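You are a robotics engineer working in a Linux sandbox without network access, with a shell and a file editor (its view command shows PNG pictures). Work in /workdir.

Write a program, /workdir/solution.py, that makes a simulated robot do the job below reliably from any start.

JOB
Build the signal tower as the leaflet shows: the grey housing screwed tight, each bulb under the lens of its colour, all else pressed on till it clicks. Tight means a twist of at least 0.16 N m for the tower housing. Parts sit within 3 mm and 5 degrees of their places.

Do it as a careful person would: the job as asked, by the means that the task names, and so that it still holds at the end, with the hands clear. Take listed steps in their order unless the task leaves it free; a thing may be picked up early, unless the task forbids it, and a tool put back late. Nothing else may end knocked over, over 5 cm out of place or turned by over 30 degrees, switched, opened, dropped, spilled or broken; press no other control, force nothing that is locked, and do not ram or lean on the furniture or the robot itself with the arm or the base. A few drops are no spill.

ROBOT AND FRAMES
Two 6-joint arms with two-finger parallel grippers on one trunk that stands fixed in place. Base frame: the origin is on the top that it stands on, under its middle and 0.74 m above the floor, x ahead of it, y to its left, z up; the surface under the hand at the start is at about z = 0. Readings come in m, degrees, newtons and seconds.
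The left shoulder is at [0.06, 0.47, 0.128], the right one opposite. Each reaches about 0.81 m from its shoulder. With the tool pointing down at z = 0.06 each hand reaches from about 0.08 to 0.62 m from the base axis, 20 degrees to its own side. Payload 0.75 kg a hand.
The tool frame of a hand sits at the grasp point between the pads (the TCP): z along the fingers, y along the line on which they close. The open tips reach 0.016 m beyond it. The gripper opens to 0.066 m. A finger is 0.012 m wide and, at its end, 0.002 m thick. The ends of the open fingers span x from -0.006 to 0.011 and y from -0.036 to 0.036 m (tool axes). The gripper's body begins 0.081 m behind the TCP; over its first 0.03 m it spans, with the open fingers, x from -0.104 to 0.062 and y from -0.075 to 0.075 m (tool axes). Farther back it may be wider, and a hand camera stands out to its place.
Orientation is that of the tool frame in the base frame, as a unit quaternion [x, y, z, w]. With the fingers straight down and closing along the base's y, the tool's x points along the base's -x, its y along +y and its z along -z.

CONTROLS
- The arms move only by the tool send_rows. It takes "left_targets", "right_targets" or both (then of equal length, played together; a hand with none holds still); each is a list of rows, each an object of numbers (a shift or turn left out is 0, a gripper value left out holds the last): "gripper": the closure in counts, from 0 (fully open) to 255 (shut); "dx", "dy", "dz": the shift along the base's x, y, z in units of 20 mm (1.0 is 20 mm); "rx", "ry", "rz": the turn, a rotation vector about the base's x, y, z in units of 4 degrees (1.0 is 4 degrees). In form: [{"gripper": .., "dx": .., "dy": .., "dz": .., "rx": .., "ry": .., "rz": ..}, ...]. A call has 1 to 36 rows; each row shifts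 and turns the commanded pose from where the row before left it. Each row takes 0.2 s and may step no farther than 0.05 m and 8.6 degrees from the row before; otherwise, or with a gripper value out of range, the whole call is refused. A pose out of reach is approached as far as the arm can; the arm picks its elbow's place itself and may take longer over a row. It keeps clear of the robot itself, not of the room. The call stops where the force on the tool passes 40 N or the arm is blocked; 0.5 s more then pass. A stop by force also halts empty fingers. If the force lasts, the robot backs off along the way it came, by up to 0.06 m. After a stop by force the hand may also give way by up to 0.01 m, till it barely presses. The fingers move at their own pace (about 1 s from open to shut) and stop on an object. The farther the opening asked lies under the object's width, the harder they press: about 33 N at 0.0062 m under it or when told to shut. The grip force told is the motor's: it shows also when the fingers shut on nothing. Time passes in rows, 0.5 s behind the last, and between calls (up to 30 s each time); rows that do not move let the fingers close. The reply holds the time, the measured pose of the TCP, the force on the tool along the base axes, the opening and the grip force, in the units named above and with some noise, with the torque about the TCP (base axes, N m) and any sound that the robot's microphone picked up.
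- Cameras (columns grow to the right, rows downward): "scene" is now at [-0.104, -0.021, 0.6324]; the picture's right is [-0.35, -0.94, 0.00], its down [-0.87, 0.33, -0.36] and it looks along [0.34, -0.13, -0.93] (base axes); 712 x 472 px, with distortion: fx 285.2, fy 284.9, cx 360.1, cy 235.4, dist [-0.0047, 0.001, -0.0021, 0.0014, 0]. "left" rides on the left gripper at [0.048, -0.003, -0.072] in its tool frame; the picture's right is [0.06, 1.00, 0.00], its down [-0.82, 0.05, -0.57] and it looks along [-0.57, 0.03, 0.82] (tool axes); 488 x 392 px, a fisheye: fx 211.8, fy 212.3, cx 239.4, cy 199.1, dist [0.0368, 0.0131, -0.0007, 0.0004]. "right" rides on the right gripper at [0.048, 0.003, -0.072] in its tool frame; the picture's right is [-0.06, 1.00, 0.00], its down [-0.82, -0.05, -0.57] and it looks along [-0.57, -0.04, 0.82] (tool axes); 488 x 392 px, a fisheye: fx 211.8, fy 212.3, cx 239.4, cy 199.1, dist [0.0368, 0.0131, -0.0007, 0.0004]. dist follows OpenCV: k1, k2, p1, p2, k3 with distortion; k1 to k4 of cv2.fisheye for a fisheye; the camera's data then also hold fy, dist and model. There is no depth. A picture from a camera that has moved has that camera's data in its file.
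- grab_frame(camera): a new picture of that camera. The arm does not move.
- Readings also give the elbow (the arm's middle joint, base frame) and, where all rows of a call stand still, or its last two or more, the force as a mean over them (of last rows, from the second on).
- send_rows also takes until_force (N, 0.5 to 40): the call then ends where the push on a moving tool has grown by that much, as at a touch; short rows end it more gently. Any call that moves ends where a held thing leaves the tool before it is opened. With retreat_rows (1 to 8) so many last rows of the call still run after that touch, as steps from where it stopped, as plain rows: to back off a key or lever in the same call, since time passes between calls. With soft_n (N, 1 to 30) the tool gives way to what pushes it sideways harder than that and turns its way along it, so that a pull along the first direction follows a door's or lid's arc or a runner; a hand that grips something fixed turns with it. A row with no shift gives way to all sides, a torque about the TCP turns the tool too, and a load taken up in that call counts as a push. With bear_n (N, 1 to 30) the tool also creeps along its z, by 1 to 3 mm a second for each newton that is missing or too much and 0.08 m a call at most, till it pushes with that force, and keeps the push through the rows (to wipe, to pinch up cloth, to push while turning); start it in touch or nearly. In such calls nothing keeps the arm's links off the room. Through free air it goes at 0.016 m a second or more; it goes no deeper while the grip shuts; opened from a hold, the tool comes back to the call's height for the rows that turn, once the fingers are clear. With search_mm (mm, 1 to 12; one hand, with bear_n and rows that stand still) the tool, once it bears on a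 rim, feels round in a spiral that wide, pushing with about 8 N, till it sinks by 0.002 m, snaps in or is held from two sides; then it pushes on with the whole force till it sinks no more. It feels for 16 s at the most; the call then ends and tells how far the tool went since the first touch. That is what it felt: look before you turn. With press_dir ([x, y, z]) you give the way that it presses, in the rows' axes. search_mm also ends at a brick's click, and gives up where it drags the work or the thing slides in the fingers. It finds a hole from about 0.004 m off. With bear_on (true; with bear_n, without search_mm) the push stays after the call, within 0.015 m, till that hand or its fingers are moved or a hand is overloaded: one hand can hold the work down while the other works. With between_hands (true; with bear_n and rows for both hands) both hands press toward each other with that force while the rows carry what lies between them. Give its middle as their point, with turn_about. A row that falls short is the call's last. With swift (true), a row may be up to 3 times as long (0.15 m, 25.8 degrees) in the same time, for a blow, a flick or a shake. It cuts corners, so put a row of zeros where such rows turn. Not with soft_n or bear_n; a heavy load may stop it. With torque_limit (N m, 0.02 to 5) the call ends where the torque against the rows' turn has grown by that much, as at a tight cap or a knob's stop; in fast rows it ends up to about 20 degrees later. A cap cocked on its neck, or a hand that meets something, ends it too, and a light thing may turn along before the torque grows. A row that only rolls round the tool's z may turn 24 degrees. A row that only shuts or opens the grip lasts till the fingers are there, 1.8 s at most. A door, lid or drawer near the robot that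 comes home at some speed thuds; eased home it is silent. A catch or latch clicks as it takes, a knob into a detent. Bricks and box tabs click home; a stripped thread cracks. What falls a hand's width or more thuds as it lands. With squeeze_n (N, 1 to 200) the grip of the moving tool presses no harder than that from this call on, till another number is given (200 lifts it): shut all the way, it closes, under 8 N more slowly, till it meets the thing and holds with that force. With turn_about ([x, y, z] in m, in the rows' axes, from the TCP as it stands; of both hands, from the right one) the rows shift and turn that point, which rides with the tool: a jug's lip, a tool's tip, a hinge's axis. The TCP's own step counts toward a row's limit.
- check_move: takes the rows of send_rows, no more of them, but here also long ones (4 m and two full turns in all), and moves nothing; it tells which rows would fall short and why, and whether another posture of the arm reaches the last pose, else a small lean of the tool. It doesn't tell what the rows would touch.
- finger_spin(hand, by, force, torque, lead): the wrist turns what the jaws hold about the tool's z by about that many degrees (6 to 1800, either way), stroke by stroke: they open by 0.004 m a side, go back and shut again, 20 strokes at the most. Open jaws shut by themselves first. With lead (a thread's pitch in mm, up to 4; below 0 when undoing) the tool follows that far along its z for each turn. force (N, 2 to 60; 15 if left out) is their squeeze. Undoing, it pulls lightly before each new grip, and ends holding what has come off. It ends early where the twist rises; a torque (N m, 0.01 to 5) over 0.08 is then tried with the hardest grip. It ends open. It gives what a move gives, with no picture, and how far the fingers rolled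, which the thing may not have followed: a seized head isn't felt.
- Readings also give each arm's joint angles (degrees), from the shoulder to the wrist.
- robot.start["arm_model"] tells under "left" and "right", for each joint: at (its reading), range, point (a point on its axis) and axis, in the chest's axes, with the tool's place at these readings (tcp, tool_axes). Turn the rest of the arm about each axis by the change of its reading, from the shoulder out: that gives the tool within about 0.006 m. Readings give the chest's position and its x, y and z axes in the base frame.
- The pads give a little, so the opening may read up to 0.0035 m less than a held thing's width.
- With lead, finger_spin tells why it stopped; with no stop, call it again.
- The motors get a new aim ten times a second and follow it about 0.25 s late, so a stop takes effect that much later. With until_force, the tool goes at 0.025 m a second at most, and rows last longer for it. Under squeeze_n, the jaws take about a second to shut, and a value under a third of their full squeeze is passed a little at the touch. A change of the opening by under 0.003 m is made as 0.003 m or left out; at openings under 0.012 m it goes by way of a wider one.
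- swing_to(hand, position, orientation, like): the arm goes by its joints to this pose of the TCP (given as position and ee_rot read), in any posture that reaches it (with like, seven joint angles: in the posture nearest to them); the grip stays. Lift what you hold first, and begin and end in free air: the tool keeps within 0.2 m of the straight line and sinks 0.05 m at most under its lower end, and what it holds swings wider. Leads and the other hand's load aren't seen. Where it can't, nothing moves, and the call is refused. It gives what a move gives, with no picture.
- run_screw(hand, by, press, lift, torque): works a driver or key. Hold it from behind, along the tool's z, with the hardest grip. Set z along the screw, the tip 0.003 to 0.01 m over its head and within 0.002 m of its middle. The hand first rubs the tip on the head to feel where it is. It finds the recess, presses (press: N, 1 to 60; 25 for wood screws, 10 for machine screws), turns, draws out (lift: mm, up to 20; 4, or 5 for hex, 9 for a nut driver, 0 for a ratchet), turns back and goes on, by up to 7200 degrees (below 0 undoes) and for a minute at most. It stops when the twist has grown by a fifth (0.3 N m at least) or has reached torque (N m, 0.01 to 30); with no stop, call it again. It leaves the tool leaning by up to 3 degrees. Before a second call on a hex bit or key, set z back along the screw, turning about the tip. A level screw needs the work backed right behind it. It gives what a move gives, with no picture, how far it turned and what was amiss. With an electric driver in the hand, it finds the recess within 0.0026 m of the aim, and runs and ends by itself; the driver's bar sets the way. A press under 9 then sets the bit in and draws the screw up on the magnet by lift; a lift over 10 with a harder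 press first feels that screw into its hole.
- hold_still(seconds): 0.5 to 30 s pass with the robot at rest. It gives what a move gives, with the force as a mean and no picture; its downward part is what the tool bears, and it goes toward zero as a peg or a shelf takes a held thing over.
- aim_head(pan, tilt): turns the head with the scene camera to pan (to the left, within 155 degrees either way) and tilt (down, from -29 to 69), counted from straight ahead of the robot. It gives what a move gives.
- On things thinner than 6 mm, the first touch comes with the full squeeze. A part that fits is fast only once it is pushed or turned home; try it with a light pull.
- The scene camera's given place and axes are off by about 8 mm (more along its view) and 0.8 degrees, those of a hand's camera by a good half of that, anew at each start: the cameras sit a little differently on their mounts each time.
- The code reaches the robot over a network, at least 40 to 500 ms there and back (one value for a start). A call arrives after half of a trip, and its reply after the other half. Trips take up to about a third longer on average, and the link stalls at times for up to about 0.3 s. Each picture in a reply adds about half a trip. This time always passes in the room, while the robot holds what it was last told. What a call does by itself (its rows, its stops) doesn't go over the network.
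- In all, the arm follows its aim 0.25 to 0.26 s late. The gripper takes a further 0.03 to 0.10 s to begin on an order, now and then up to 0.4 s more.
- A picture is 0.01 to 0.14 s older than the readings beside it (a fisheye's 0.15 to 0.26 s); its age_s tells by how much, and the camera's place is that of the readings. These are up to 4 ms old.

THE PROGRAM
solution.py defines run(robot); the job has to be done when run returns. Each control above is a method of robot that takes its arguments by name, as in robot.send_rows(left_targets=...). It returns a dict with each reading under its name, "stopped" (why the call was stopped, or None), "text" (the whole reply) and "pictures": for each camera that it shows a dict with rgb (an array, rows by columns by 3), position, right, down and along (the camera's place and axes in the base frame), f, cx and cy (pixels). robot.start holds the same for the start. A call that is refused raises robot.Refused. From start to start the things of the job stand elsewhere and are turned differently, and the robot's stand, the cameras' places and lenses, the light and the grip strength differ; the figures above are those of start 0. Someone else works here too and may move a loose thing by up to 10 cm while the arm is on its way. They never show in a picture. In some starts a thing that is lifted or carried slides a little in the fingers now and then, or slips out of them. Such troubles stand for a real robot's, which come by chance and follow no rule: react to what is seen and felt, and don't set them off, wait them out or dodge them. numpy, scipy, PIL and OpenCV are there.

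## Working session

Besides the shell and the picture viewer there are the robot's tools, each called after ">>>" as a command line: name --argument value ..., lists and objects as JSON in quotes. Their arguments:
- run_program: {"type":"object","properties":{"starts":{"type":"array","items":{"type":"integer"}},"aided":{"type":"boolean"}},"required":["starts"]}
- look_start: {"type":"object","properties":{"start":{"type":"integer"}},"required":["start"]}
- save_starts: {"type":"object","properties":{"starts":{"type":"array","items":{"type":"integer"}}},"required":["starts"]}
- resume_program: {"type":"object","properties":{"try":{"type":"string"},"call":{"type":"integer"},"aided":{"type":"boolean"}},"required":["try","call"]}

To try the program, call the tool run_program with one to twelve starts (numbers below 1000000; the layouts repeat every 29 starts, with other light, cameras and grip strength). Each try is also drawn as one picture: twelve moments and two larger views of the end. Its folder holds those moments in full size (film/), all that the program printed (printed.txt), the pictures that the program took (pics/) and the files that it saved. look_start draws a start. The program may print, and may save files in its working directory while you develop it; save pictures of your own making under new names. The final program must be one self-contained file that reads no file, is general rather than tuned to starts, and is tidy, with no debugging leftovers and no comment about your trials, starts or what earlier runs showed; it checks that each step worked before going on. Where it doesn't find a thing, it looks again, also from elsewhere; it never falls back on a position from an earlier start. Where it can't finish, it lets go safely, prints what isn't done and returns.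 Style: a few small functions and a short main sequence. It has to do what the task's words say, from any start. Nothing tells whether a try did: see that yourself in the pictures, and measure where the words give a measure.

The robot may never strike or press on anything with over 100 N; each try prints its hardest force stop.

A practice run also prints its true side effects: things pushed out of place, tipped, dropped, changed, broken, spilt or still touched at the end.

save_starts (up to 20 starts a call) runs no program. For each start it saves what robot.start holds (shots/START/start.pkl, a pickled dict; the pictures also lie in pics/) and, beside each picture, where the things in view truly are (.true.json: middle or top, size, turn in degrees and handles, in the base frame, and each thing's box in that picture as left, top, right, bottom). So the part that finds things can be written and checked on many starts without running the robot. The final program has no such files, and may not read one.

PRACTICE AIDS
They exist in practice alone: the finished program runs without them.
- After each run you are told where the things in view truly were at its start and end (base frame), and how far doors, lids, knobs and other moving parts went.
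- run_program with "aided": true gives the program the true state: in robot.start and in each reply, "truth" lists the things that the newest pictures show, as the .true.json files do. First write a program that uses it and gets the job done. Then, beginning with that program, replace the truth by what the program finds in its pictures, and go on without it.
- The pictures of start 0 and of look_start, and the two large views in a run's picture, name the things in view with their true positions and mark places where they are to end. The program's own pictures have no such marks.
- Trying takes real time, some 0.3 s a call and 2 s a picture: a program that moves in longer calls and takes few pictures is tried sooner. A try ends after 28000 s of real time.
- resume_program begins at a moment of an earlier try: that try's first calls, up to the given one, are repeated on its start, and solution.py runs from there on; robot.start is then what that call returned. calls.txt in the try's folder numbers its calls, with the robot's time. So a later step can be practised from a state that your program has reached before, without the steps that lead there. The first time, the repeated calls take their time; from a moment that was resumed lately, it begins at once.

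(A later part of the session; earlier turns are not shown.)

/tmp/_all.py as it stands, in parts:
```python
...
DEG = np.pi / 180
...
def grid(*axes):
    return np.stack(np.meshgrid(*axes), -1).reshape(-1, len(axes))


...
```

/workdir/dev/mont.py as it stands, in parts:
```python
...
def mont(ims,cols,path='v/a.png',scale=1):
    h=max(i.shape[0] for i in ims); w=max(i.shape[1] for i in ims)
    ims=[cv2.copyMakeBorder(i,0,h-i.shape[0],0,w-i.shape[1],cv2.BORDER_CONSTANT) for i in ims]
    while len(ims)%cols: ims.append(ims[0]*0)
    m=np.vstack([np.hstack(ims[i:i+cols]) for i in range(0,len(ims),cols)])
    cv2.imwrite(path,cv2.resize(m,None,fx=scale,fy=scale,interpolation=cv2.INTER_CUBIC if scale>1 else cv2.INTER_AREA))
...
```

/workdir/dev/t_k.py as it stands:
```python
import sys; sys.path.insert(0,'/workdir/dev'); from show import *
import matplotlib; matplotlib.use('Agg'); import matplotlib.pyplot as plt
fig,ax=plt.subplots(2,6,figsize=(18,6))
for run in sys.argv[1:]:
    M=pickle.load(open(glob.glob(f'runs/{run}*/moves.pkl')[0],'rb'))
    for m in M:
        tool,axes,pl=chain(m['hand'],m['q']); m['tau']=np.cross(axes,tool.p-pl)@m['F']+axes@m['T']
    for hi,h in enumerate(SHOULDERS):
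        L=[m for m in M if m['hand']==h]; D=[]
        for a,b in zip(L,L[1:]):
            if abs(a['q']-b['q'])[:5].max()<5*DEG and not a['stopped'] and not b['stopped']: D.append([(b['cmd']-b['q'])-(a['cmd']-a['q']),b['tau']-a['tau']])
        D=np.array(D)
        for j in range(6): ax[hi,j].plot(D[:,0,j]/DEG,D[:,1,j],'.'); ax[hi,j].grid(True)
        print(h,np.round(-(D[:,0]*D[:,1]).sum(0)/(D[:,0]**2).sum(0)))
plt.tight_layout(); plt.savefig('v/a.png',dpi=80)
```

```bash
cd /workdir; cat > dev/plot.py <<'E'
import numpy as np,cv2
def scat(x,y,size=260,c=None,title=''):
    im=np.full((size,size,3),255,'uint8'); lo=np.array([min(x.min(),0),min(y.min(),0)]); hi=np.array([max(x.max(),0),max(y.max(),0)]); f=lambda p:tuple(int(v) for v in (np.array([0,size])+[1,-1]*((np.array(p)-lo)/(hi-lo+1e-9)*(size-30)+15)))
    cv2.line(im,f([lo[0],0]),f([hi[0],0]),(200,200,200)); cv2.line(im,f([0,lo[1]]),f([0,hi[1]]),(200,200,200))
    for i,p in enumerate(zip(x,y)): cv2.circle(im,f(p),2,[(200,0,0),(0,0,200),(0,150,0),(0,150,200),(150,0,150),(0,0,0)][int(c[i])%6 if c is not None else 0],-1)
    cv2.putText(im,'%s x%.2f..%.2f y%.2f..%.2f'%(title,lo[0],hi[0],lo[1],hi[1]),(2,10),0,0.35,(0,0,0)); cv2.rectangle(im,(0,0),(size-1,size-1),(0,0,0)); return im
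E
python3 - <<'E'
s=open('/workdir/dev/t_k.py').read()
s=s.replace("import matplotlib; matplotlib.use('Agg'); import matplotlib.pyplot as plt\nfig,ax=plt.subplots(2,6,figsize=(18,6))","from plot import scat\nims=[]")
s=s.replace("ax[hi,j].plot(D[:,0,j]/DEG,D[:,1,j],'.'); ax[hi,j].grid(True)","ims.append(scat(D[:,0,j]/DEG,D[:,1,j],240))").replace("plt.tight_layout(); plt.savefig('v/a.png',dpi=80)","mont(ims,6)")
open('/workdir/dev/t_k.py','w').write(s)
E
python3 dev/t_k.py 015 2>&1 | tail -3
```

```text
left [-25. 102. 170.  -1. 210.   4.]
right [-70. 176. -26.  28.  29.   5.]
```

View /workdir/v/a.png

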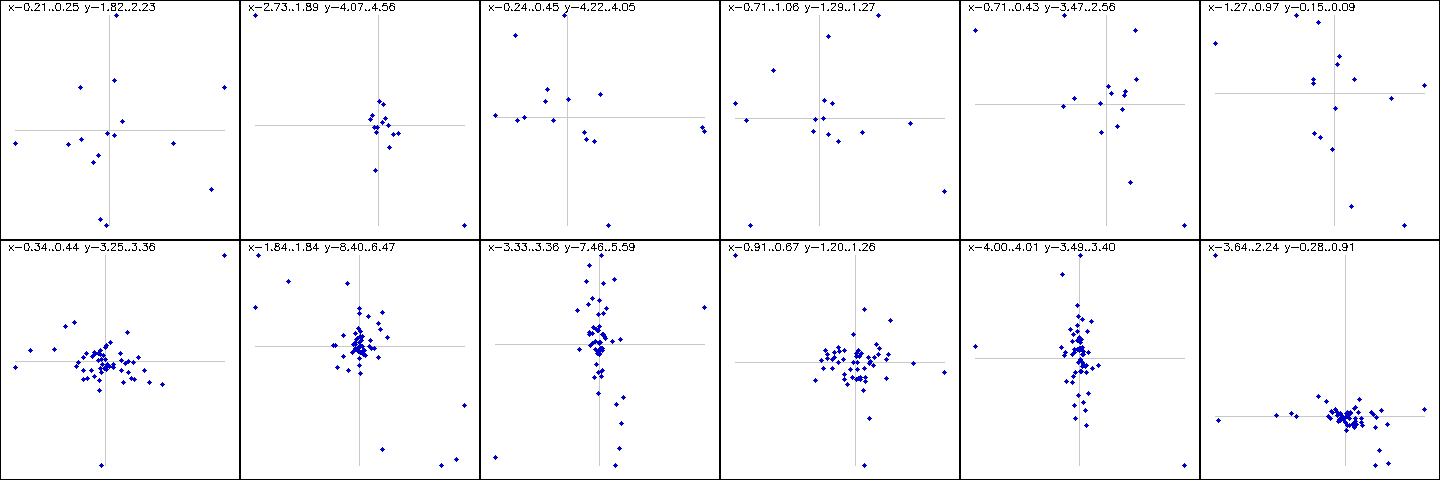

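```bash
cd /workdir; ls; ls runs | tail -5; wc -l src/*.py dev/*.py; cat mk.sh; cat src/a_base.py src/b_vision.py
```

```text
__pycache__
dev
mk.sh
pics
runs
shots
solution.py
src
start0
v
011_start1
012_start1
013_start1
014_start1
015_start21
   152 src/a_base.py
   279 src/b_vision.py
    85 src/c_kinematics.py
   242 src/d_map.py
   123 src/e_survey.py
   194 src/f_plan.py
   139 src/g_arm.py
   121 src/h_bench.py
   141 src/i_job.py
    58 dev/an1.py
    26 dev/an2.py
    19 dev/e1.py
    29 dev/e2.py
    28 dev/e3.py
    21 dev/e4.py
    17 dev/e5.py
    14 dev/e6.py
    14 dev/e7.py
    56 dev/fing.py
    76 dev/fit0.py
    65 dev/fit1.py
    44 dev/geo.py
    23 dev/geo2.py
    20 dev/kin0.py
    55 dev/lib0.py
    17 dev/load.py
    18 dev/mont.py
     6 dev/plot.py
    56 dev/replay.py
    21 dev/show.py
    53 dev/t_cal.py
    26 dev/t_ekf.py
    15 dev/t_k.py
    63 dev/t_kin.py
     8 dev/t_lag.py
    13 dev/t_leaf.py
    11 dev/t_mount.py
    41 dev/t_plan.py
    35 dev/t_resid.py
    16 dev/t_stiff.py
    23 dev/t_survey.py
     4 dev/t_var.py
    17 dev/t_zoom.py
   100 dev/tail.py
    34 dev/x1.py
    45 dev/x2.py
  2663 total
#!/bin/bash
cd /workdir; cat src/[a-z]_*.py "$@" > solution.py; python3 -m py_compile solution.py && wc -l solution.py
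"""Builds the signal tower: housing, three bulbs under their lenses, buzzer, cover.

The head camera finds the parts. Each hand camera calibrates its own arm against the fingers and
the things on the table, and then guides every grasp and every fit. Lengths are in metres and
angles in radians, except in the tables of shapes, which are in millimetres.
"""
from collections import namedtuple
from functools import cache, cached_property

import cv2
import numpy as np
from scipy.spatial.transform import Rotation

MM = 0.001
DEG = np.pi / 180
UP = np.array([0.0, 0.0, 1.0])


class Trouble(Exception):
    """A step did not work."""


# ---------------------------------------------------------------- geometry

def unit(v):
    return v / (np.linalg.norm(v, axis=-1, keepdims=True) + 1e-12)


def turn(vector):
    return cv2.Rodrigues(np.array(vector, float))[0]


def turn_vector(matrix):
    return Rotation.from_matrix(matrix).as_rotvec()


def wrap(angle):
    return (angle + np.pi) % (2 * np.pi) - np.pi


def bearing(v):
    return np.arctan2(v[1], v[0])


def apart(a, b):
    """Distance over the table."""
    return np.hypot(a[0] - b[0], a[1] - b[1])


def grid(*axes):
    return np.stack(np.meshgrid(*axes), -1).reshape(-1, len(axes))


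class Pose:
    """A place p and the axes R; pose @ x carries a pose or points into the outer frame."""

    def __init__(self, p=(0, 0, 0), R=np.eye(3)):
        self.p, self.R = np.array(p, float), np.array(R, float)

    def __matmul__(self, other):
        if isinstance(other, Pose):
            return Pose(self @ other.p, self.R @ other.R)
        return np.asarray(other) @ self.R.T + self.p

    @property
    def inv(self):
        return Pose(-self.p @ self.R, self.R.T)

    @property
    def axis(self):
        return self.R[:, 2]

    def moved(self, shift, rotation=(0, 0, 0)):
        return Pose(self.p + shift, turn(rotation) @ self.R)

    def step_to(self, other):
        return np.r_[other.p - self.p, turn_vector(other.R @ self.R.T)]

    def toward(self, other, share):
        step = self.step_to(other) * share
        return self.moved(step[:3], step[3:])


# ---------------------------------------------------------------- the parts

# Colours are relative to that of the table top.
COLOURS = {
    "table": (1.0, 1.0, 1.0), "red": (1.15, 0.25, 0.25), "green": (0.2, 0.7, 0.3),
    "yellow": (1.3, 0.95, 0.2), "grey": (0.52, 0.48, 0.53), "black": (0.37, 0.33, 0.35),
    "brass": (0.9, 0.6, 0.25), "white": (1.45, 1.3, 1.35), "ivory": (1.16, 1.02, 1.04),
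    "steel": (1.1, 1.03, 1.08), "wood": (1.45, 1.08, 0.75),
}

# A cylinder about the part's axis or about (x, y); a ball where low equals high.
Solid = namedtuple("Solid", "colour radius low high x y", defaults=(0, 0))


def module_shape(colour):
    return [Solid(colour, 25, 0.5, 39.8), Solid("black", 21, 39.8, 44.3),
            Solid("brass", 8.85, 44.9, 45), Solid("black", 6.1, 45, 45.1)]


def bulb_shape(colour):
    return [Solid("steel", 5, 0.1, 7.2), Solid("white", 8, 7.2, 18.8),
            Solid(colour, 7.9, 18.8, 26.5), Solid(colour, 7.9, 26.5, 26.5)]


SHAPES = {
    "base": [Solid("steel", 40, 0, 7), Solid("steel", 11, 7, 22), Solid("steel", 6, 22, 30)]
            + [Solid("black", 4.8, 8, 11, 31 * np.cos(a), 31 * np.sin(a))
               for a in np.arange(3) * 120 * DEG],
    "housing": module_shape("grey"),
    "buzzer": [Solid("black", 24.9, 0.2, 25.7), Solid("black", 21, 25.7, 30.3)],
    "cover": [Solid("ivory", 24.7, 1.5, 15.4), Solid("white", 24.7, 15.4, 16)],
}
for _colour in ("green", "yellow", "red"):
    SHAPES[_colour + " lens"] = module_shape(_colour)
    SHAPES[_colour + " bulb"] = bulb_shape(_colour)


def is_bulb(name):
    return name.endswith("bulb")


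@cache
def height_of(name):
    return max(s.high + s.radius * (s.low == s.high) for s in SHAPES[name]) * MM


@cache
def radius_of(name):
    return max(s.radius for s in SHAPES[name]) * MM


def middle_of(name, pose):
    return pose.p + pose.axis * height_of(name) / 2


def standing(place):
    return Pose([place[0], place[1], 0])


def upside_down(name, place):
    return Pose([place[0], place[1], height_of(name)], np.diag([1.0, -1, -1]))


def lying(name, place, heading):
    """The part on its side, with its middle over place and its top end toward heading."""
    R = turn(UP * heading) @ turn([0, np.pi / 2, 0])
    return Pose([place[0], place[1], radius_of(name)] - R[:, 2] * height_of(name) / 2, R)


# ---------------------------------------------------------------- pictures

# Outline of one finger as its camera sees it (tool axes, y from the pad): outer edge, tip, inner.
FINGER_EDGE = np.array([[17.2, 21.9, -31], [8, 0.6, 16.2], [-1.5, -0.1, 14.5],
                        [-26.7, 6.9, -54]]) * MM
FINGER_ROOT = np.array([[-30, 12, -75], [30, 45, -72], [34, 27, -42], [24, 26, -31]]) * MM

Edges = namedtuple("Edges", "points pixels normals contrast colours", defaults=(None, None))


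def camera_pose(picture):
    axes = np.array([picture["right"], picture["down"], picture["along"]]).T
    return Pose(picture["position"], Rotation.from_matrix(axes).as_matrix())


def finger_points(points, side, opening):
    return points * [1, side, 1] + [0, side * opening / 2, 0]


def tint(rgb):
    """A colour in terms that count its hue for more than its brightness."""
    grey = np.mean(rgb, axis=-1, keepdims=True)
    return np.concatenate([(rgb - grey) / (grey + 0.3), 0.3 * grey], axis=-1)


class View:
    """A picture, with colours relative to the table top, and the pose of its camera."""

    def __init__(self, picture, pose):
        self.pose = pose
        self.focal = np.array([picture["f"], picture["fy"]])
        self.centre = np.array([picture["cx"], picture["cy"]])
        self.dist = np.array(picture["dist"], float)
        self.fisheye = picture["model"] == "fisheye"
        rgb = picture["rgb"].astype(np.float32)
        self.hidden = np.ones(rgb.shape[:2], np.uint8)
        self.hidden[4:-4, 4:-4] = 0
        if self.fisheye:
            rows, columns = np.indices(self.hidden.shape)
            self.hidden[np.hypot(columns - self.centre[0], rows - self.centre[1]) > 235] = 1
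        self.margin = self.hidden.copy()
        self.image = cv2.GaussianBlur(rgb / self.table_colour(rgb), (0, 0), 0.6)

    def table_colour(self, rgb):
        pixels = grid(np.arange(8, rgb.shape[1], 8.0), np.arange(8, rgb.shape[0], 8.0))
        spots = self.on_plane(pixels, 0)
        colours = self.sample(pixels[None], rgb)[0]
        good = (spots[:, 0] > -0.05) & (spots[:, 0] < 0.45) & (abs(spots[:, 1]) < 0.55)
        good &= self.shows(pixels) & (colours[:, 1] > 90)
        good &= np.ptp(colours, axis=1) < 0.3 * colours[:, 1]
        return np.median(colours[good] if good.sum() > 20 else colours, axis=0) + 1

    def project(self, points):
        x, y, z = np.moveaxis((points - self.pose.p) @ self.pose.R, -1, 0)
        k = self.dist
        if self.fisheye:
            r = np.hypot(x, y) + 1e-12
            angle = np.arctan2(r, z)
            gain = angle * np.polyval([k[3], k[2], k[1], k[0], 1], angle ** 2) / r
            return np.stack([x * gain, y * gain], -1) * self.focal + self.centre
        x, y = x / np.maximum(z, 0.01), y / np.maximum(z, 0.01)
        rr = x * x + y * y
        gain = np.polyval([k[4], k[1], k[0], 1], rr)
        u = x * gain + 2 * k[2] * x * y + k[3] * (rr + 2 * x * x)
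        v = y * gain + 2 * k[3] * x * y + k[2] * (rr + 2 * y * y)
        return np.stack([u, v], -1) * self.focal + self.centre

    def rays(self, pixels):
        flat = ((np.reshape(pixels, (-1, 1, 2)) - self.centre) / self.focal).astype(float)
        undistort = cv2.fisheye.undistortPoints if self.fisheye else cv2.undistortPoints
        flat = undistort(flat, np.eye(3), self.dist).reshape(-1, 2)
        return unit(np.c_[flat, np.ones(len(flat))]) @ self.pose.R.T

    def on_plane(self, pixels, height):
        rays = self.rays(pixels)
        return self.pose.p + rays * (self.pose.p[2] - height) / np.maximum(-rays[:, 2:], 1e-3)

    def sample(self, pixels, image=None):
        pixels = np.clip(pixels, -1000, 3000).astype(np.float32)
        return cv2.remap(self.image if image is None else image, pixels[..., 0], pixels[..., 1],
                         cv2.INTER_LINEAR, borderMode=cv2.BORDER_REPLICATE)

    def shows(self, pixels, held=False):
        return self.sample(pixels[None], self.margin if held else self.hidden)[0] == 0

    def hide_fingers(self, tool, opening):
        corners = np.vstack([FINGER_EDGE, FINGER_ROOT, FINGER_EDGE[:1]])
        ring = np.vstack([np.linspace(a, b, 8) for a, b in zip(corners, corners[1:])])
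        for side in (-1, 1):
            pixels = self.project(tool @ finger_points(ring, side, opening))
            polygon = [np.round(pixels).astype(np.int32)]
            cv2.fillPoly(self.hidden, polygon, 1)
            cv2.polylines(self.hidden, polygon, True, 1, 7)
        self.hidden[int(self.project(tool @ [-0.03, 0, -0.06])[1]):] = 1

    @cached_property
    def nearest_colour(self):
        known = tint(np.float32(list(COLOURS.values())))
        return (tint(self.image) @ known.T - (known ** 2).sum(1) / 2).argmax(-1)

    def mask_of(self, *colours):
        """The pixels that are nearest to one of these colours."""
        mask = np.isin(self.nearest_colour, [list(COLOURS).index(c) for c in colours])
        return (mask & (self.hidden == 0)).astype(np.uint8)


def contour(solid, eye, spacing):
    """Points and tangents on the lines that may bound a solid as seen from eye."""
    middle = np.array([solid.x, solid.y, solid.low], float)
    angles = np.linspace(0, 2 * np.pi, max(12, int(6.3 * solid.radius / spacing)), endpoint=False)
    sight = eye - middle
    if solid.low == solid.high:
        first = unit(np.cross(sight, [0.3, 0.5, 0.1]))
        out = np.c_[np.cos(angles), np.sin(angles)] @ [first, np.cross(unit(sight), first)]
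        slant = solid.radius / np.linalg.norm(sight)
        points = middle + solid.radius * (out * np.sqrt(1 - slant ** 2) + unit(sight) * slant)
        return points, np.cross(unit(sight), out)
    out = np.c_[np.cos(angles), np.sin(angles), 0 * angles]
    length = solid.high - solid.low
    levels = [0, length] if length > 1 else [length]
    points = [middle + solid.radius * out + UP * level for level in levels]
    tangents = [np.cross(UP, out)] * len(levels)
    if length > 1 and np.hypot(*sight[:2]) > 1.05 * solid.radius:
        levels = np.linspace(0, length, int(length / spacing) + 3)[1:-1, None]
        for side in (-1, 1):
            a = bearing(sight) + side * np.arccos(solid.radius / np.hypot(*sight[:2]))
            points.append(middle + solid.radius * np.array([np.cos(a), np.sin(a), 0]) + UP * levels)
            tangents.append(UP + 0 * levels)
    return np.vstack(points), np.vstack(tangents)


def depth_of_hit(solid, eye, rays):
    """How far each ray goes from eye till it meets the solid."""
    start = eye - [solid.x, solid.y, solid.low]
    ball = solid.low == solid.high
    axes = slice(0, 3 if ball else 2)
    a = (rays[:, axes] ** 2).sum(1) + 1e-12
    b = rays[:, axes] @ start[axes]
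    square = b * b - a * (start[axes] @ start[axes] - solid.radius ** 2)
    enter, leave = (-b - np.sqrt(abs(square))) / a, (-b + np.sqrt(abs(square))) / a
    if not ball:
        ends = (np.array([[0], [solid.high - solid.low]]) - start[2]) / (rays[:, 2] + 1e-12)
        enter, leave = np.maximum(enter, ends.min(0)), np.minimum(leave, ends.max(0))
    return np.where((square > 0) & (enter < leave) & (enter > 0), enter, np.inf)


def in_line(eye, name, pose, other, where):
    """Whether the other part may hide this one, or show behind it."""
    def cone(thing, at):
        sight = middle_of(thing, at) - eye
        size = np.hypot(radius_of(thing), height_of(thing) / 2)
        return unit(sight), np.arcsin(min(1, size / np.linalg.norm(sight)))
    (a, width), (b, other_width) = cone(name, pose), cone(other, where)
    return a @ b > np.cos(width + other_width)


def outline(view, name, pose, others=(), spacing=4, held=False):
    """The plain edges that a part should show among others (name, pose), and their share in view.

    A held part shows before the fingers, in any light: its edges have no expected contrast."""
    eye = view.pose.p
    pixel = np.linalg.norm(middle_of(name, pose) - eye) / view.focal[0]
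    pieces = [contour(s, pose.inv @ eye / MM, spacing * pixel / MM) for s in SHAPES[name]]
    owner = np.repeat(np.arange(len(pieces)), [len(p) for p, _ in pieces])
    points = pose @ (np.vstack([p for p, _ in pieces]) * MM)
    across = unit(np.cross(np.vstack([t for _, t in pieces]) @ pose.R.T, points - eye))
    asides = np.array([0.3 * MM, -0.3 * MM, 1.9 * pixel, -1.9 * pixel])
    rays = unit((points + across * asides[:, None, None]).reshape(-1, 3) - eye)
    depths, colours = [], []
    for thing, where in [(name, pose), *(o for o in others if in_line(eye, name, pose, *o))]:
        for solid in SHAPES[thing]:
            depths.append(depth_of_hit(solid, where.inv @ eye / MM, rays @ where.R) * MM)
            colours.append(COLOURS[solid.colour])
    depths = np.array(depths + [np.full(len(rays), 9.0)])
    hit, depth = depths.argmin(0).reshape(4, -1), depths.min(0).reshape(4, -1)
    shades = np.array(colours + [(9, 9, 9) if held else COLOURS["table"]])[hit]
    flip, index = (hit[0] == owner).astype(int), np.arange(len(points))
    contrast = shades[1 - flip, index] - shades[flip, index]
    good = (hit[1 - flip, index] == owner) & (np.linalg.norm(contrast, axis=1) > 0.155)
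    good &= depth[flip, index] > np.linalg.norm(points - eye, axis=1) - 4 * MM
    good &= (abs(shades[:2] - shades[2:]) < 0.2).all((0, 2))
    pixels = view.project(points)
    normals = unit(view.project(points + across * (1 - 2 * flip[:, None]) * 1e-4) - pixels)
    shown = good & view.shows(pixels, held)
    edges = Edges(*(a[shown] for a in (points, pixels, normals, contrast, shades[1 - flip, index])))
    return edges._replace(contrast=None) if held else edges, shown.sum() / (good.sum() + 1)


def finger_outline(view, tool, opening):
    points, outward = [], []
    for side in (-1, 1):
        corners = tool @ finger_points(FINGER_EDGE, side, opening)
        for k, shares in enumerate([np.linspace(0.1, 0.95, 14), [0.3, 0.5, 0.7],
                                    np.linspace(0.04, 0.6, 14)]):
            along = corners[k + 1] - corners[k]
            points.append(corners[k] + np.outer(shares, along))
            outward.append(side * unit(np.cross(points[-1] - view.pose.p, along)))
    points, outward = np.vstack(points), np.vstack(outward)
    pixels = view.project(points)
    contrast = np.tile(np.subtract(COLOURS["black"], COLOURS["table"]), (len(points), 1))
    return Edges(points, pixels, unit(view.project(points + outward * 1e-4) - pixels), contrast)


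def edge_strength(edges, inner, outer):
    """The change of colour (points by sets by 3) as a share of the expected one; hue counts most."""
    if edges.contrast is None:
        return np.linalg.norm(inner - outer, axis=-1) / (inner + outer + 0.25).mean(-1) * 2.2
    weights = edges.contrast - 0.75 * edges.contrast.mean(1, keepdims=True)
    weights /= (weights * edges.contrast).sum(1, keepdims=True)
    return np.einsum("psc,pc->ps", inner - outer, weights)


def match(view, edges, pixels, reach=1.5):
    """How well the picture shows the edges at each set of pixels (points by sets by 2), up to 1."""
    aside = edges.normals[:, None] * reach
    strength = edge_strength(edges, view.sample(pixels - aside), view.sample(pixels + aside))
    return np.clip(strength / 0.5, -0.3, 1).mean(0)


def colour_match(view, edges):
    """The share of the edges that have about the right colour on their inner side."""
    seen = view.sample((edges.pixels - 2 * edges.normals)[None])[0]
    return np.mean(np.linalg.norm(tint(seen) - tint(edges.colours), axis=1) < 0.3)


def search(view, name, pose, span, others=(), scales=(1,)):
    """The best score and pose of a part within span pixels of where pose shows it."""
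    steps = np.arange(-span, span + 0.1, 1.5 if view.fisheye else 1.0)
    shifts = grid(steps, steps)
    best = (0.0, pose)
    sight = middle_of(name, pose) - view.pose.p
    for scale in scales:
        trial = pose.moved(sight * (scale - 1))
        edges, shown = outline(view, name, trial, others, 5 if view.fisheye else 2.5)
        if shown < 0.35 or len(edges.points) < 10:
            continue
        scores = match(view, edges, edges.pixels[:, None] + shifts)
        if scores.max() > best[0]:
            ray = view.rays(view.project(view.pose.p + sight) + shifts[scores.argmax()])[0]
            best = (scores.max(), pose.moved(ray * np.linalg.norm(sight) * scale - sight))
    return best


def measure(view, edges, reach):
    """How far along its normal each edge really lies, in pixels, and how clear it is."""
    def peak(values, index):
        before, at, after = (values[np.arange(len(index)), index + k] for k in (-1, 0, 1))
        bend = np.minimum(before - 2 * at + after, -1e-9)
        return np.clip(0.25 * (before - after) / bend, -0.3, 0.3), at

    def profile(steps):
        return view.sample(edges.pixels[:, None] + edges.normals[:, None] * steps[..., None])

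    steps = np.arange(-reach - 1.5, reach + 1.6, 0.5)
    colours = profile(steps[None])
    drop, steps = edge_strength(edges, colours[:, :-4], colours[:, 4:]), steps[2:-2]
    inner = drop[:, 1:-1]
    merit = np.sqrt(np.clip(inner, 0, 1)) * np.exp(-0.5 * (steps[1:-1] / reach) ** 2)
    merit *= (inner >= drop[:, 2:]) & (inner > drop[:, :-2])
    index = merit.argmax(1) + 1
    rest, strength = peak(drop, index)
    offsets = steps[index] + rest
    clear = np.clip((strength - 0.08) / 0.2, 0, 1) * (merit.max(1) > 0)
    if reach <= 2:
        steps = np.arange(-2, 2.1, 0.5)
        colours = profile(offsets[:, None] + steps)
        change = np.linalg.norm(colours[:, 2:] - colours[:, :-2], axis=2)
        index = change[:, 1:-1].argmax(1) + 1
        offsets = offsets + steps[index + 1] + peak(change, index)[0]
    return offsets, clear


def sensitivity(view, edges):
    """Pixels that each edge moves along its normal for a shift and a turn about the origin."""
    slope = np.stack([((view.project(edges.points + e * 1e-5) - edges.pixels) * edges.normals).sum(1)
                      for e in np.eye(3)], 1) / 1e-5
    return np.c_[slope, np.cross(edges.points, slope)]
```

```bash
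cd /workdir; cat src/c_kinematics.py src/d_map.py
```

```text
# ---------------------------------------------------------------- the arms' build

SHOULDERS = {"left": np.array([0.06, 0.47, 0.128]), "right": np.array([0.06, -0.47, 0.128])}
JOINT_AXES = np.eye(3)[[2, 1, 1, 0, 1, 0]]
LINKS = np.array([[0, 0, 0], [60, 0, 300], [200, 0, 0], [100, 0, 0], [105, 0, 0], [95, 0, 0]]) * MM
TOOL_AXES = np.array([[0, 0, 1.0], [0, 1, 0], [-1, 0, 0]])
JOINT_LIMITS = np.array([[-120, -70, 24, -135, 18, -167], [120, 66, 150, 135, 119, 167]]) * DEG
OPEN = 0.066
GRIP = np.array([3, 0, 11]) * MM

# Balls (x, y, z, radius; tool axes) that fill one finger, with y from its pad, and half the hand.
FINGER_BALLS = np.array([[3, 1, 11, 4], [2, 3, 0, 7], [0, 7, -14, 11], [0, 11, -31, 15],
                         [0, 16, -52, 21], [18, 20, -70, 17], [-18, 20, -70, 17]]) * MM
HAND_BALLS = np.array([[0, 52, -92, 23], [0, 20, -100, 30], [48, 0, -78, 16], [40, 0, -100, 22],
                       [-50, 0, -105, 22], [-83, 6, -103, 22], [0, 12, -135, 33],
                       [0, 0, -170, 36], [0, 0, -205, 42]]) * MM


def turns(vectors):
    flat = Rotation.from_rotvec(np.reshape(vectors, (-1, 3))).as_matrix()
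    return flat.reshape(np.shape(vectors) + (3,))


def chain(hand, angles):
    """The tool's pose and each joint's axis and place, for one set of angles or for many."""
    steps = turns((angles - [0, 0, np.pi / 2, 0, 0, 0])[..., None] * JOINT_AXES)
    R, p = np.eye(3), SHOULDERS[hand] + 0 * angles[..., :3]
    axes, places = [], []
    for joint in range(6):
        R = R @ steps[..., joint, :, :]
        axes.append(R @ JOINT_AXES[joint])
        places.append(p)
        p = p + R @ LINKS[joint]
    return Pose(p, R @ TOOL_AXES), np.stack(axes, -2), np.stack(places, -2)


def angles_for(hand, tool):
    """The joint angles for one tool pose or for many; out of reach, the arm is stretched."""
    x, y, z = np.moveaxis(tool.p - 0.2 * tool.R[..., 2] - SHOULDERS[hand], -1, 0)
    upper, fore, crank = np.hypot(0.06, 0.3), 0.3, np.arctan2(0.06, 0.3)
    bend = np.arccos(np.clip((x * x + y * y + z * z - upper ** 2 - fore ** 2) / (2 * upper * fore), -1, 1))
    waist = np.arctan2(y, x)
    lean = np.arctan2(np.hypot(x, y), z) - np.arctan2(fore * np.sin(bend), upper + fore * np.cos(bend))
    forearm = turns(waist[..., None] * UP) @ turns((lean + bend - np.pi / 2)[..., None] * [0, 1, 0])
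    M = np.swapaxes(forearm, -1, -2) @ tool.R @ TOOL_AXES.T
    return np.stack([waist, lean - crank, bend + crank, np.arctan2(M[..., 1, 0], -M[..., 2, 0]),
                     np.arccos(np.clip(M[..., 0, 0], -1, 1)),
                     np.arctan2(M[..., 0, 1], M[..., 0, 2])], -1)


def joint_room(angles):
    return np.minimum(angles - JOINT_LIMITS[0], JOINT_LIMITS[1] - angles).min(-1)


def joint_lag(hand, angles):
    """How far each joint rests short of its aim for its weight, and by friction either way."""
    reach = apart(chain(hand, angles)[2][4], SHOULDERS[hand])
    return (np.array([0, 0.1 - 3.0 * reach, -0.35, 0, 0, 0]) * DEG,
            np.array([0.2, 0.3 + 2.05 * reach, 0.43, 0.25, 0.35, 0.3]) * DEG)


def tool_reading(reply, hand):
    return Pose(reply[hand + "_position"], Rotation.from_quat(reply[hand + "_ee_rot"]).as_matrix())


def arm_balls(hand, angles, opening=OPEN, load=()):
    """Centres (postures by balls by 3) and radii of balls that fill the arm and its load."""
    half = np.vstack([FINGER_BALLS + [0, opening / 2, 0, 0], HAND_BALLS])
    balls = np.vstack([half, half[half[:, 1] > 0] * [1, -1, 1, 1], *load])
    tool, _, places = chain(hand, np.atleast_2d(angles))
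    centres = tool.p[:, None] + balls[:, :3] @ np.swapaxes(tool.R, -1, -2)
    forearm = places[:, [2]] + np.linspace(0, 0.8, 5)[:, None] * (places[:, [4]] - places[:, [2]])
    return np.concatenate([centres, forearm], 1), np.r_[balls[:, 3], np.full(5, 0.048)]


def gap_to(posts, centres, radii):
    """The least gap between balls and posts (x, y, radius, low, high), for each posture."""
    x, y, z = np.moveaxis(centres[..., None].astype(np.float32), -2, 0)
    px, py, radius, low, high = posts.T.astype(np.float32)
    side = np.sqrt((x - px) ** 2 + (y - py) ** 2) - radius
    above = np.maximum(z - high, low - z)
    gap = np.sqrt(np.maximum(side, 0) ** 2 + np.maximum(above, 0) ** 2)
    return (gap.min(-1) - radii).min(-1)


# ---------------------------------------------------------------- where everything is

def twists(pivot, R):
    """Turns a shift and a turn about pivot, given in the axes R, into those about the origin."""
    return np.block([[R, np.cross(pivot, R.T).T], [np.zeros((3, 3)), R]])


def flat_spread(shift, rotation=0.0):
    return [shift, shift, 0, 0, 0, rotation]


import os
WH, WF, WS, BF, BS, DS = eval(os.environ.get('P', '25, 25, 8, 0.25, 0.7, 0.12'))


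class Map:
    """One Kalman filter for the joints' errors, the cameras' mounts and the parts' poses.

    Each has a slot of six numbers. A held part's pose is kept in the frame of its tool."""

    JOINT_SPREAD = np.array([1.2, 1.2, 1.2, 3, 3, 3]) * DEG
    DRIFT_SPREAD = np.array([0.15, 0.2, 0.2, 0.35, 0.35, 0.35]) * DEG * DS

    def __init__(self, start):
        kinds = ("", " foot", " joints", " drift", " flange")
        names = [*SHAPES, "scene", *(hand + kind for hand in SHOULDERS for kind in kinds)]
        self.slots = {name: slice(6 * k, 6 * k + 6) for k, name in enumerate(names)}
        self.state, self.cover = np.zeros(6 * len(names)), np.zeros((6 * len(names),) * 2)
        self.rest, self.holder, self.angles, self.looked_at = {}, {}, {}, {}
        self.reset("scene", [0.008, 0.008, 0.012] + [DEG] * 3, Pose())
        for hand in SHOULDERS:
            tool = tool_reading(start, hand)
            self.angles[hand] = self.looked_at[hand] = angles_for(hand, tool)
            self.reset(hand, [0.005] * 3 + [0.005] * 3, tool.inv @ camera_pose(start["pictures"][hand]))
            self.reset(hand + " foot", [0.003] * 3 + [0.005, 0.005, 0], Pose(SHOULDERS[hand]))
            self.reset(hand + " flange", [0.0012] * 3 + [0] * 3, Pose())
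            self.reset(hand + " joints", self.JOINT_SPREAD)
            self.reset(hand + " drift", self.DRIFT_SPREAD)

    def reset(self, name, spread, pose=None):
        slot = self.slots[name]
        self.state[slot] = self.cover[slot] = self.cover[:, slot] = 0
        self.rest[name] = pose
        self.loosen(name, spread)

    def loosen(self, name, spread, pivot=None):
        """Allows for shifts, and for turns about the thing's origin or about pivot."""
        moves = np.diag(spread)
        if pivot is not None:
            moves = twists(pivot - self.local(name).p, np.eye(3)) @ moves
        self.cover[self.slots[name], self.slots[name]] += moves @ moves.T

    def put(self, name, pose, spread, holder=None):
        self.reset(name, spread, pose)
        self.holder[name] = holder

    def put_on_base(self, name, height, spread):
        """The part shares the base's place, and what is unsure about it."""
        self.put(name, Pose([*self.pose("base").p[:2], height]), np.zeros(6))
        own, base = (np.arange(2) + self.slots[n].start for n in (name, "base"))
        self.cover[own] = self.cover[base]
        self.cover[:, own] = self.cover[:, base]
        self.loosen(name, spread)

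    def forget(self, name):
        self.holder.pop(name, None)

    def local(self, name):
        return self.rest[name].moved(*self.state[self.slots[name]].reshape(2, 3))

    def joint_error(self, hand):
        return self.state[self.slots[hand + " joints"]] + self.state[self.slots[hand + " drift"]]

    def foot(self, hand):
        return self.local(hand + " foot") @ Pose(-SHOULDERS[hand])

    def tool(self, hand):
        wrist = chain(hand, self.angles[hand] + self.joint_error(hand))[0]
        return self.foot(hand) @ wrist @ self.local(hand + " flange")

    def reading_for(self, hand, tool):
        """The joints' readings at which the tool truly has this pose."""
        wrist = self.foot(hand).inv @ tool @ self.local(hand + " flange").inv
        return angles_for(hand, wrist) - self.joint_error(hand)

    def pose(self, name):
        return self.tool(self.holder[name]) @ self.local(name) if self.holder[name] else self.local(name)

    def parts(self, *but):
        return [(name, self.pose(name)) for name in self.holder if name not in but]

    def view(self, camera, picture, opening=OPEN):
        if camera == "scene":
            self.head = camera_pose(picture)
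            return View(picture, self.camera_pose(camera))
        self.angles[camera] = angles_for(camera, camera_pose(picture) @ self.rest[camera].inv)
        self.let_drift(camera)
        view = View(picture, self.camera_pose(camera))
        view.hide_fingers(self.tool(camera), opening)
        return view

    def carrier(self, camera):
        return self.head if camera == "scene" else self.tool(camera)

    def camera_pose(self, camera):
        return self.carrier(camera) @ self.local(camera)

    def let_drift(self, hand):
        """What a picture told about the joints holds the less, the farther they have moved."""
        kept = np.exp(-0.05 - np.linalg.norm(self.angles[hand] - self.looked_at[hand]))
        slot = self.slots[hand + " drift"]
        self.state[slot] *= kept
        self.cover[slot] *= kept
        self.cover[:, slot] *= kept
        self.loosen(hand + " drift", self.DRIFT_SPREAD * np.sqrt(1 - kept ** 2))
        self.looked_at[hand] = self.angles[hand]

    def slopes(self, camera, view, name, edges):
        """Pixels that the edges of a part, or of the fingers, move for each number of the state."""
        moves = sensitivity(view, edges)
        slopes = np.zeros((len(moves), len(self.state)))
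        axes = self.carrier(camera).R
        slopes[:, self.slots[camera]] = -moves @ twists(view.pose.p, axes)
        rides = name == "fingers" or self.holder[name]
        if name != "fingers":
            slopes[:, self.slots[name]] = moves @ twists(self.pose(name).p, axes if rides else np.eye(3))
        if camera != "scene" and not rides:
            slopes[:, self.slots[camera + " foot"]] = -moves @ twists(SHOULDERS[camera], np.eye(3))
            slopes[:, self.slots[camera + " flange"]] = -moves @ twists(self.tool(camera).p, axes)
            _, axes, places = chain(camera, self.angles[camera] + self.joint_error(camera))
            for kind in (" joints", " drift"):
                slopes[:, self.slots[camera + kind]] = -moves @ np.c_[np.cross(places, axes), axes].T
        return slopes

    def correct(self, state, cover, slopes, offsets, weights):
        """Joins an earlier state with offsets measured from the present one."""
        weighted = slopes.T * weights
        self.cover = np.linalg.solve(np.eye(len(state)) + cover @ weighted @ slopes, cover)
        self.cover = (self.cover + self.cover.T) / 2
        self.state = state + self.cover @ weighted @ (offsets + slopes @ (self.state - state))

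    def lock_on(self, camera, view, name):
        """Looks for a part as far as it may be off, and moves the state to what is found."""
        pose, others = self.pose(name), self.parts(name)
        middle = np.tile(middle_of(name, pose), (2, 1))
        pixels = view.project(middle)
        slopes = self.slopes(camera, view, name, Edges(middle, pixels, np.eye(2)))
        span = min(60, 3 * np.sqrt(np.diag(slopes @ self.cover @ slopes.T).max()) + 2)
        score, pose = search(view, name, pose, span, others, (0.93, 1, 1.07) if span > 15 else (1,))
        if span > 8 and score > 0.3:
            score, pose = search(view, name, pose, 4, others, (0.96, 1, 1.04))
        if score < 0.5:
            return False
        offsets = view.project(middle_of(name, pose)) - pixels[0]
        self.correct(self.state, self.cover, slopes, offsets, np.full(2, 0.5))
        view.pose = self.camera_pose(camera)
        return True

    def edges_of(self, camera, view, name):
        if name == "fingers":
            return finger_outline(view, self.tool(camera), OPEN)
        if self.holder[name]:
            return outline(view, name, self.pose(name), spacing=3, held=True)[0]
        return outline(view, name, self.pose(name), self.parts(name), 4 if view.fisheye else 2)[0]

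    def fit(self, camera, view, names, state, cover):
        """Fits the edges of the named things; gives how well each then matches."""
        for reach in (4, 3, 2, 2):
            slopes, offsets, weights, scores = [], [], [], {}
            for name in names:
                edges = self.edges_of(camera, view, name)
                if len(edges.points) < 5:
                    scores[name] = 0
                    continue
                offset, clear = measure(view, edges, reach)
                weight = clear / (1 + (3 * offset / reach) ** 2) / max(15, len(offset))
                weight *= WH if self.holder.get(name) else WF if view.fisheye else WS
                rows = np.c_[self.slopes(camera, view, name, edges), offset]
                if name != "fingers":
                    # Blur and shade make all of a part's edges look a little wider or narrower.
                    rows -= (1 - (1 + (BF if view.fisheye else BS) ** 2 * weight.sum()) ** -0.5) * weight @ rows / (weight.sum() + 1e-9)
                slopes.append(rows[:, :-1])
                offsets.append(rows[:, -1])
                weights.append(weight)
                scores[name] = match(view, edges, edges.pixels[:, None])[0]
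            if slopes:
                self.correct(state, cover, np.vstack(slopes), np.hstack(offsets), np.hstack(weights))
                view.pose = self.camera_pose(camera)
        return scores

    def observe(self, camera, view, fingers=False):
        """Learns from a picture; gives the names of the things that it shows where expected."""
        def rank(name):
            return "lens" not in name, np.linalg.norm(self.pose(name).p - view.pose.p)

        state, cover = self.state.copy(), self.cover.copy()
        names = [name for name in sorted(self.holder, key=rank)
                 if self.holder[name] in (None, camera) and (camera == "scene" or rank(name)[1] < 0.42)]
        names = [name for name in names if self.holder[name] or self.lock_on(camera, view, name)]
        names += ["fingers"] * fingers
        while names:
            scores = self.fit(camera, view, names, state, cover)
            if min(scores.values()) >= 0.5:
                return scores
            names.remove(min(scores, key=scores.get))
        self.state, self.cover = state, cover
        view.pose = self.camera_pose(camera)
        return {}

    def follow_slip(self, view, name, reach):
        """Looks whether a held part has slid or swung between the pads, and goes along with it."""
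        tool, held = self.tool(self.holder[name]), self.local(name)
        sight = unit((GRIP - tool.inv @ view.pose.p) * [1, 0, 1])
        slides = grid(np.arange(-reach, reach + 0.1, 0.5), np.arange(-reach, reach + 0.1)) * MM
        shifts = slides @ [np.cross(sight, [0, 1, 0]), sight]
        best = -np.inf, 0, held
        for swing in np.arange(-reach, reach + 0.1) * 3 * DEG:
            trial = Pose(GRIP, turn([0, swing, 0])) @ held.moved(-GRIP)
            edges = outline(view, name, tool @ trial, held=True)[0]
            if len(edges.points) > 10:
                slips = np.hypot(np.hypot(*slides.T), 0.02 * swing)
                scores = match(view, edges, view.project(edges.points[:, None] + shifts @ tool.R.T), 1.2)
                scores -= 8 * slips + 0.5 * np.sqrt(np.hypot(slides[:, 1], 0.03 * swing))
                k = scores.argmax()
                best = max(best, (scores[k], slips[k], trial.moved(shifts[k])), key=lambda found: found[0])
        _, slip, pose = best
        self.rest[name], self.state[self.slots[name]] = pose, 0
        self.loosen(name, np.array([1, 0, 1, 0, 25, 0]) * (0.3 * MM + 0.6 * slip), GRIP)
        return best[:2]

    def find_mount(self, hand, picture):
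        """Finds where the camera really sits, from the open fingers in its picture."""
        state, cover = self.state.copy(), self.cover.copy()
        view, tool = View(picture, self.camera_pose(hand)), self.tool(hand)
        edges = finger_outline(view, tool, OPEN)
        shifts = grid(*[np.arange(-16, 16.1, 1.6) * MM] * 3)
        scores = match(view, edges, view.project(edges.points[:, None] - shifts @ tool.R.T), 2.5)
        self.state[self.slots[hand]][:3] += shifts[scores.argmax()]
        view.pose = self.camera_pose(hand)
        return self.fit(hand, view, ["fingers"], state, cover)["fingers"]
```

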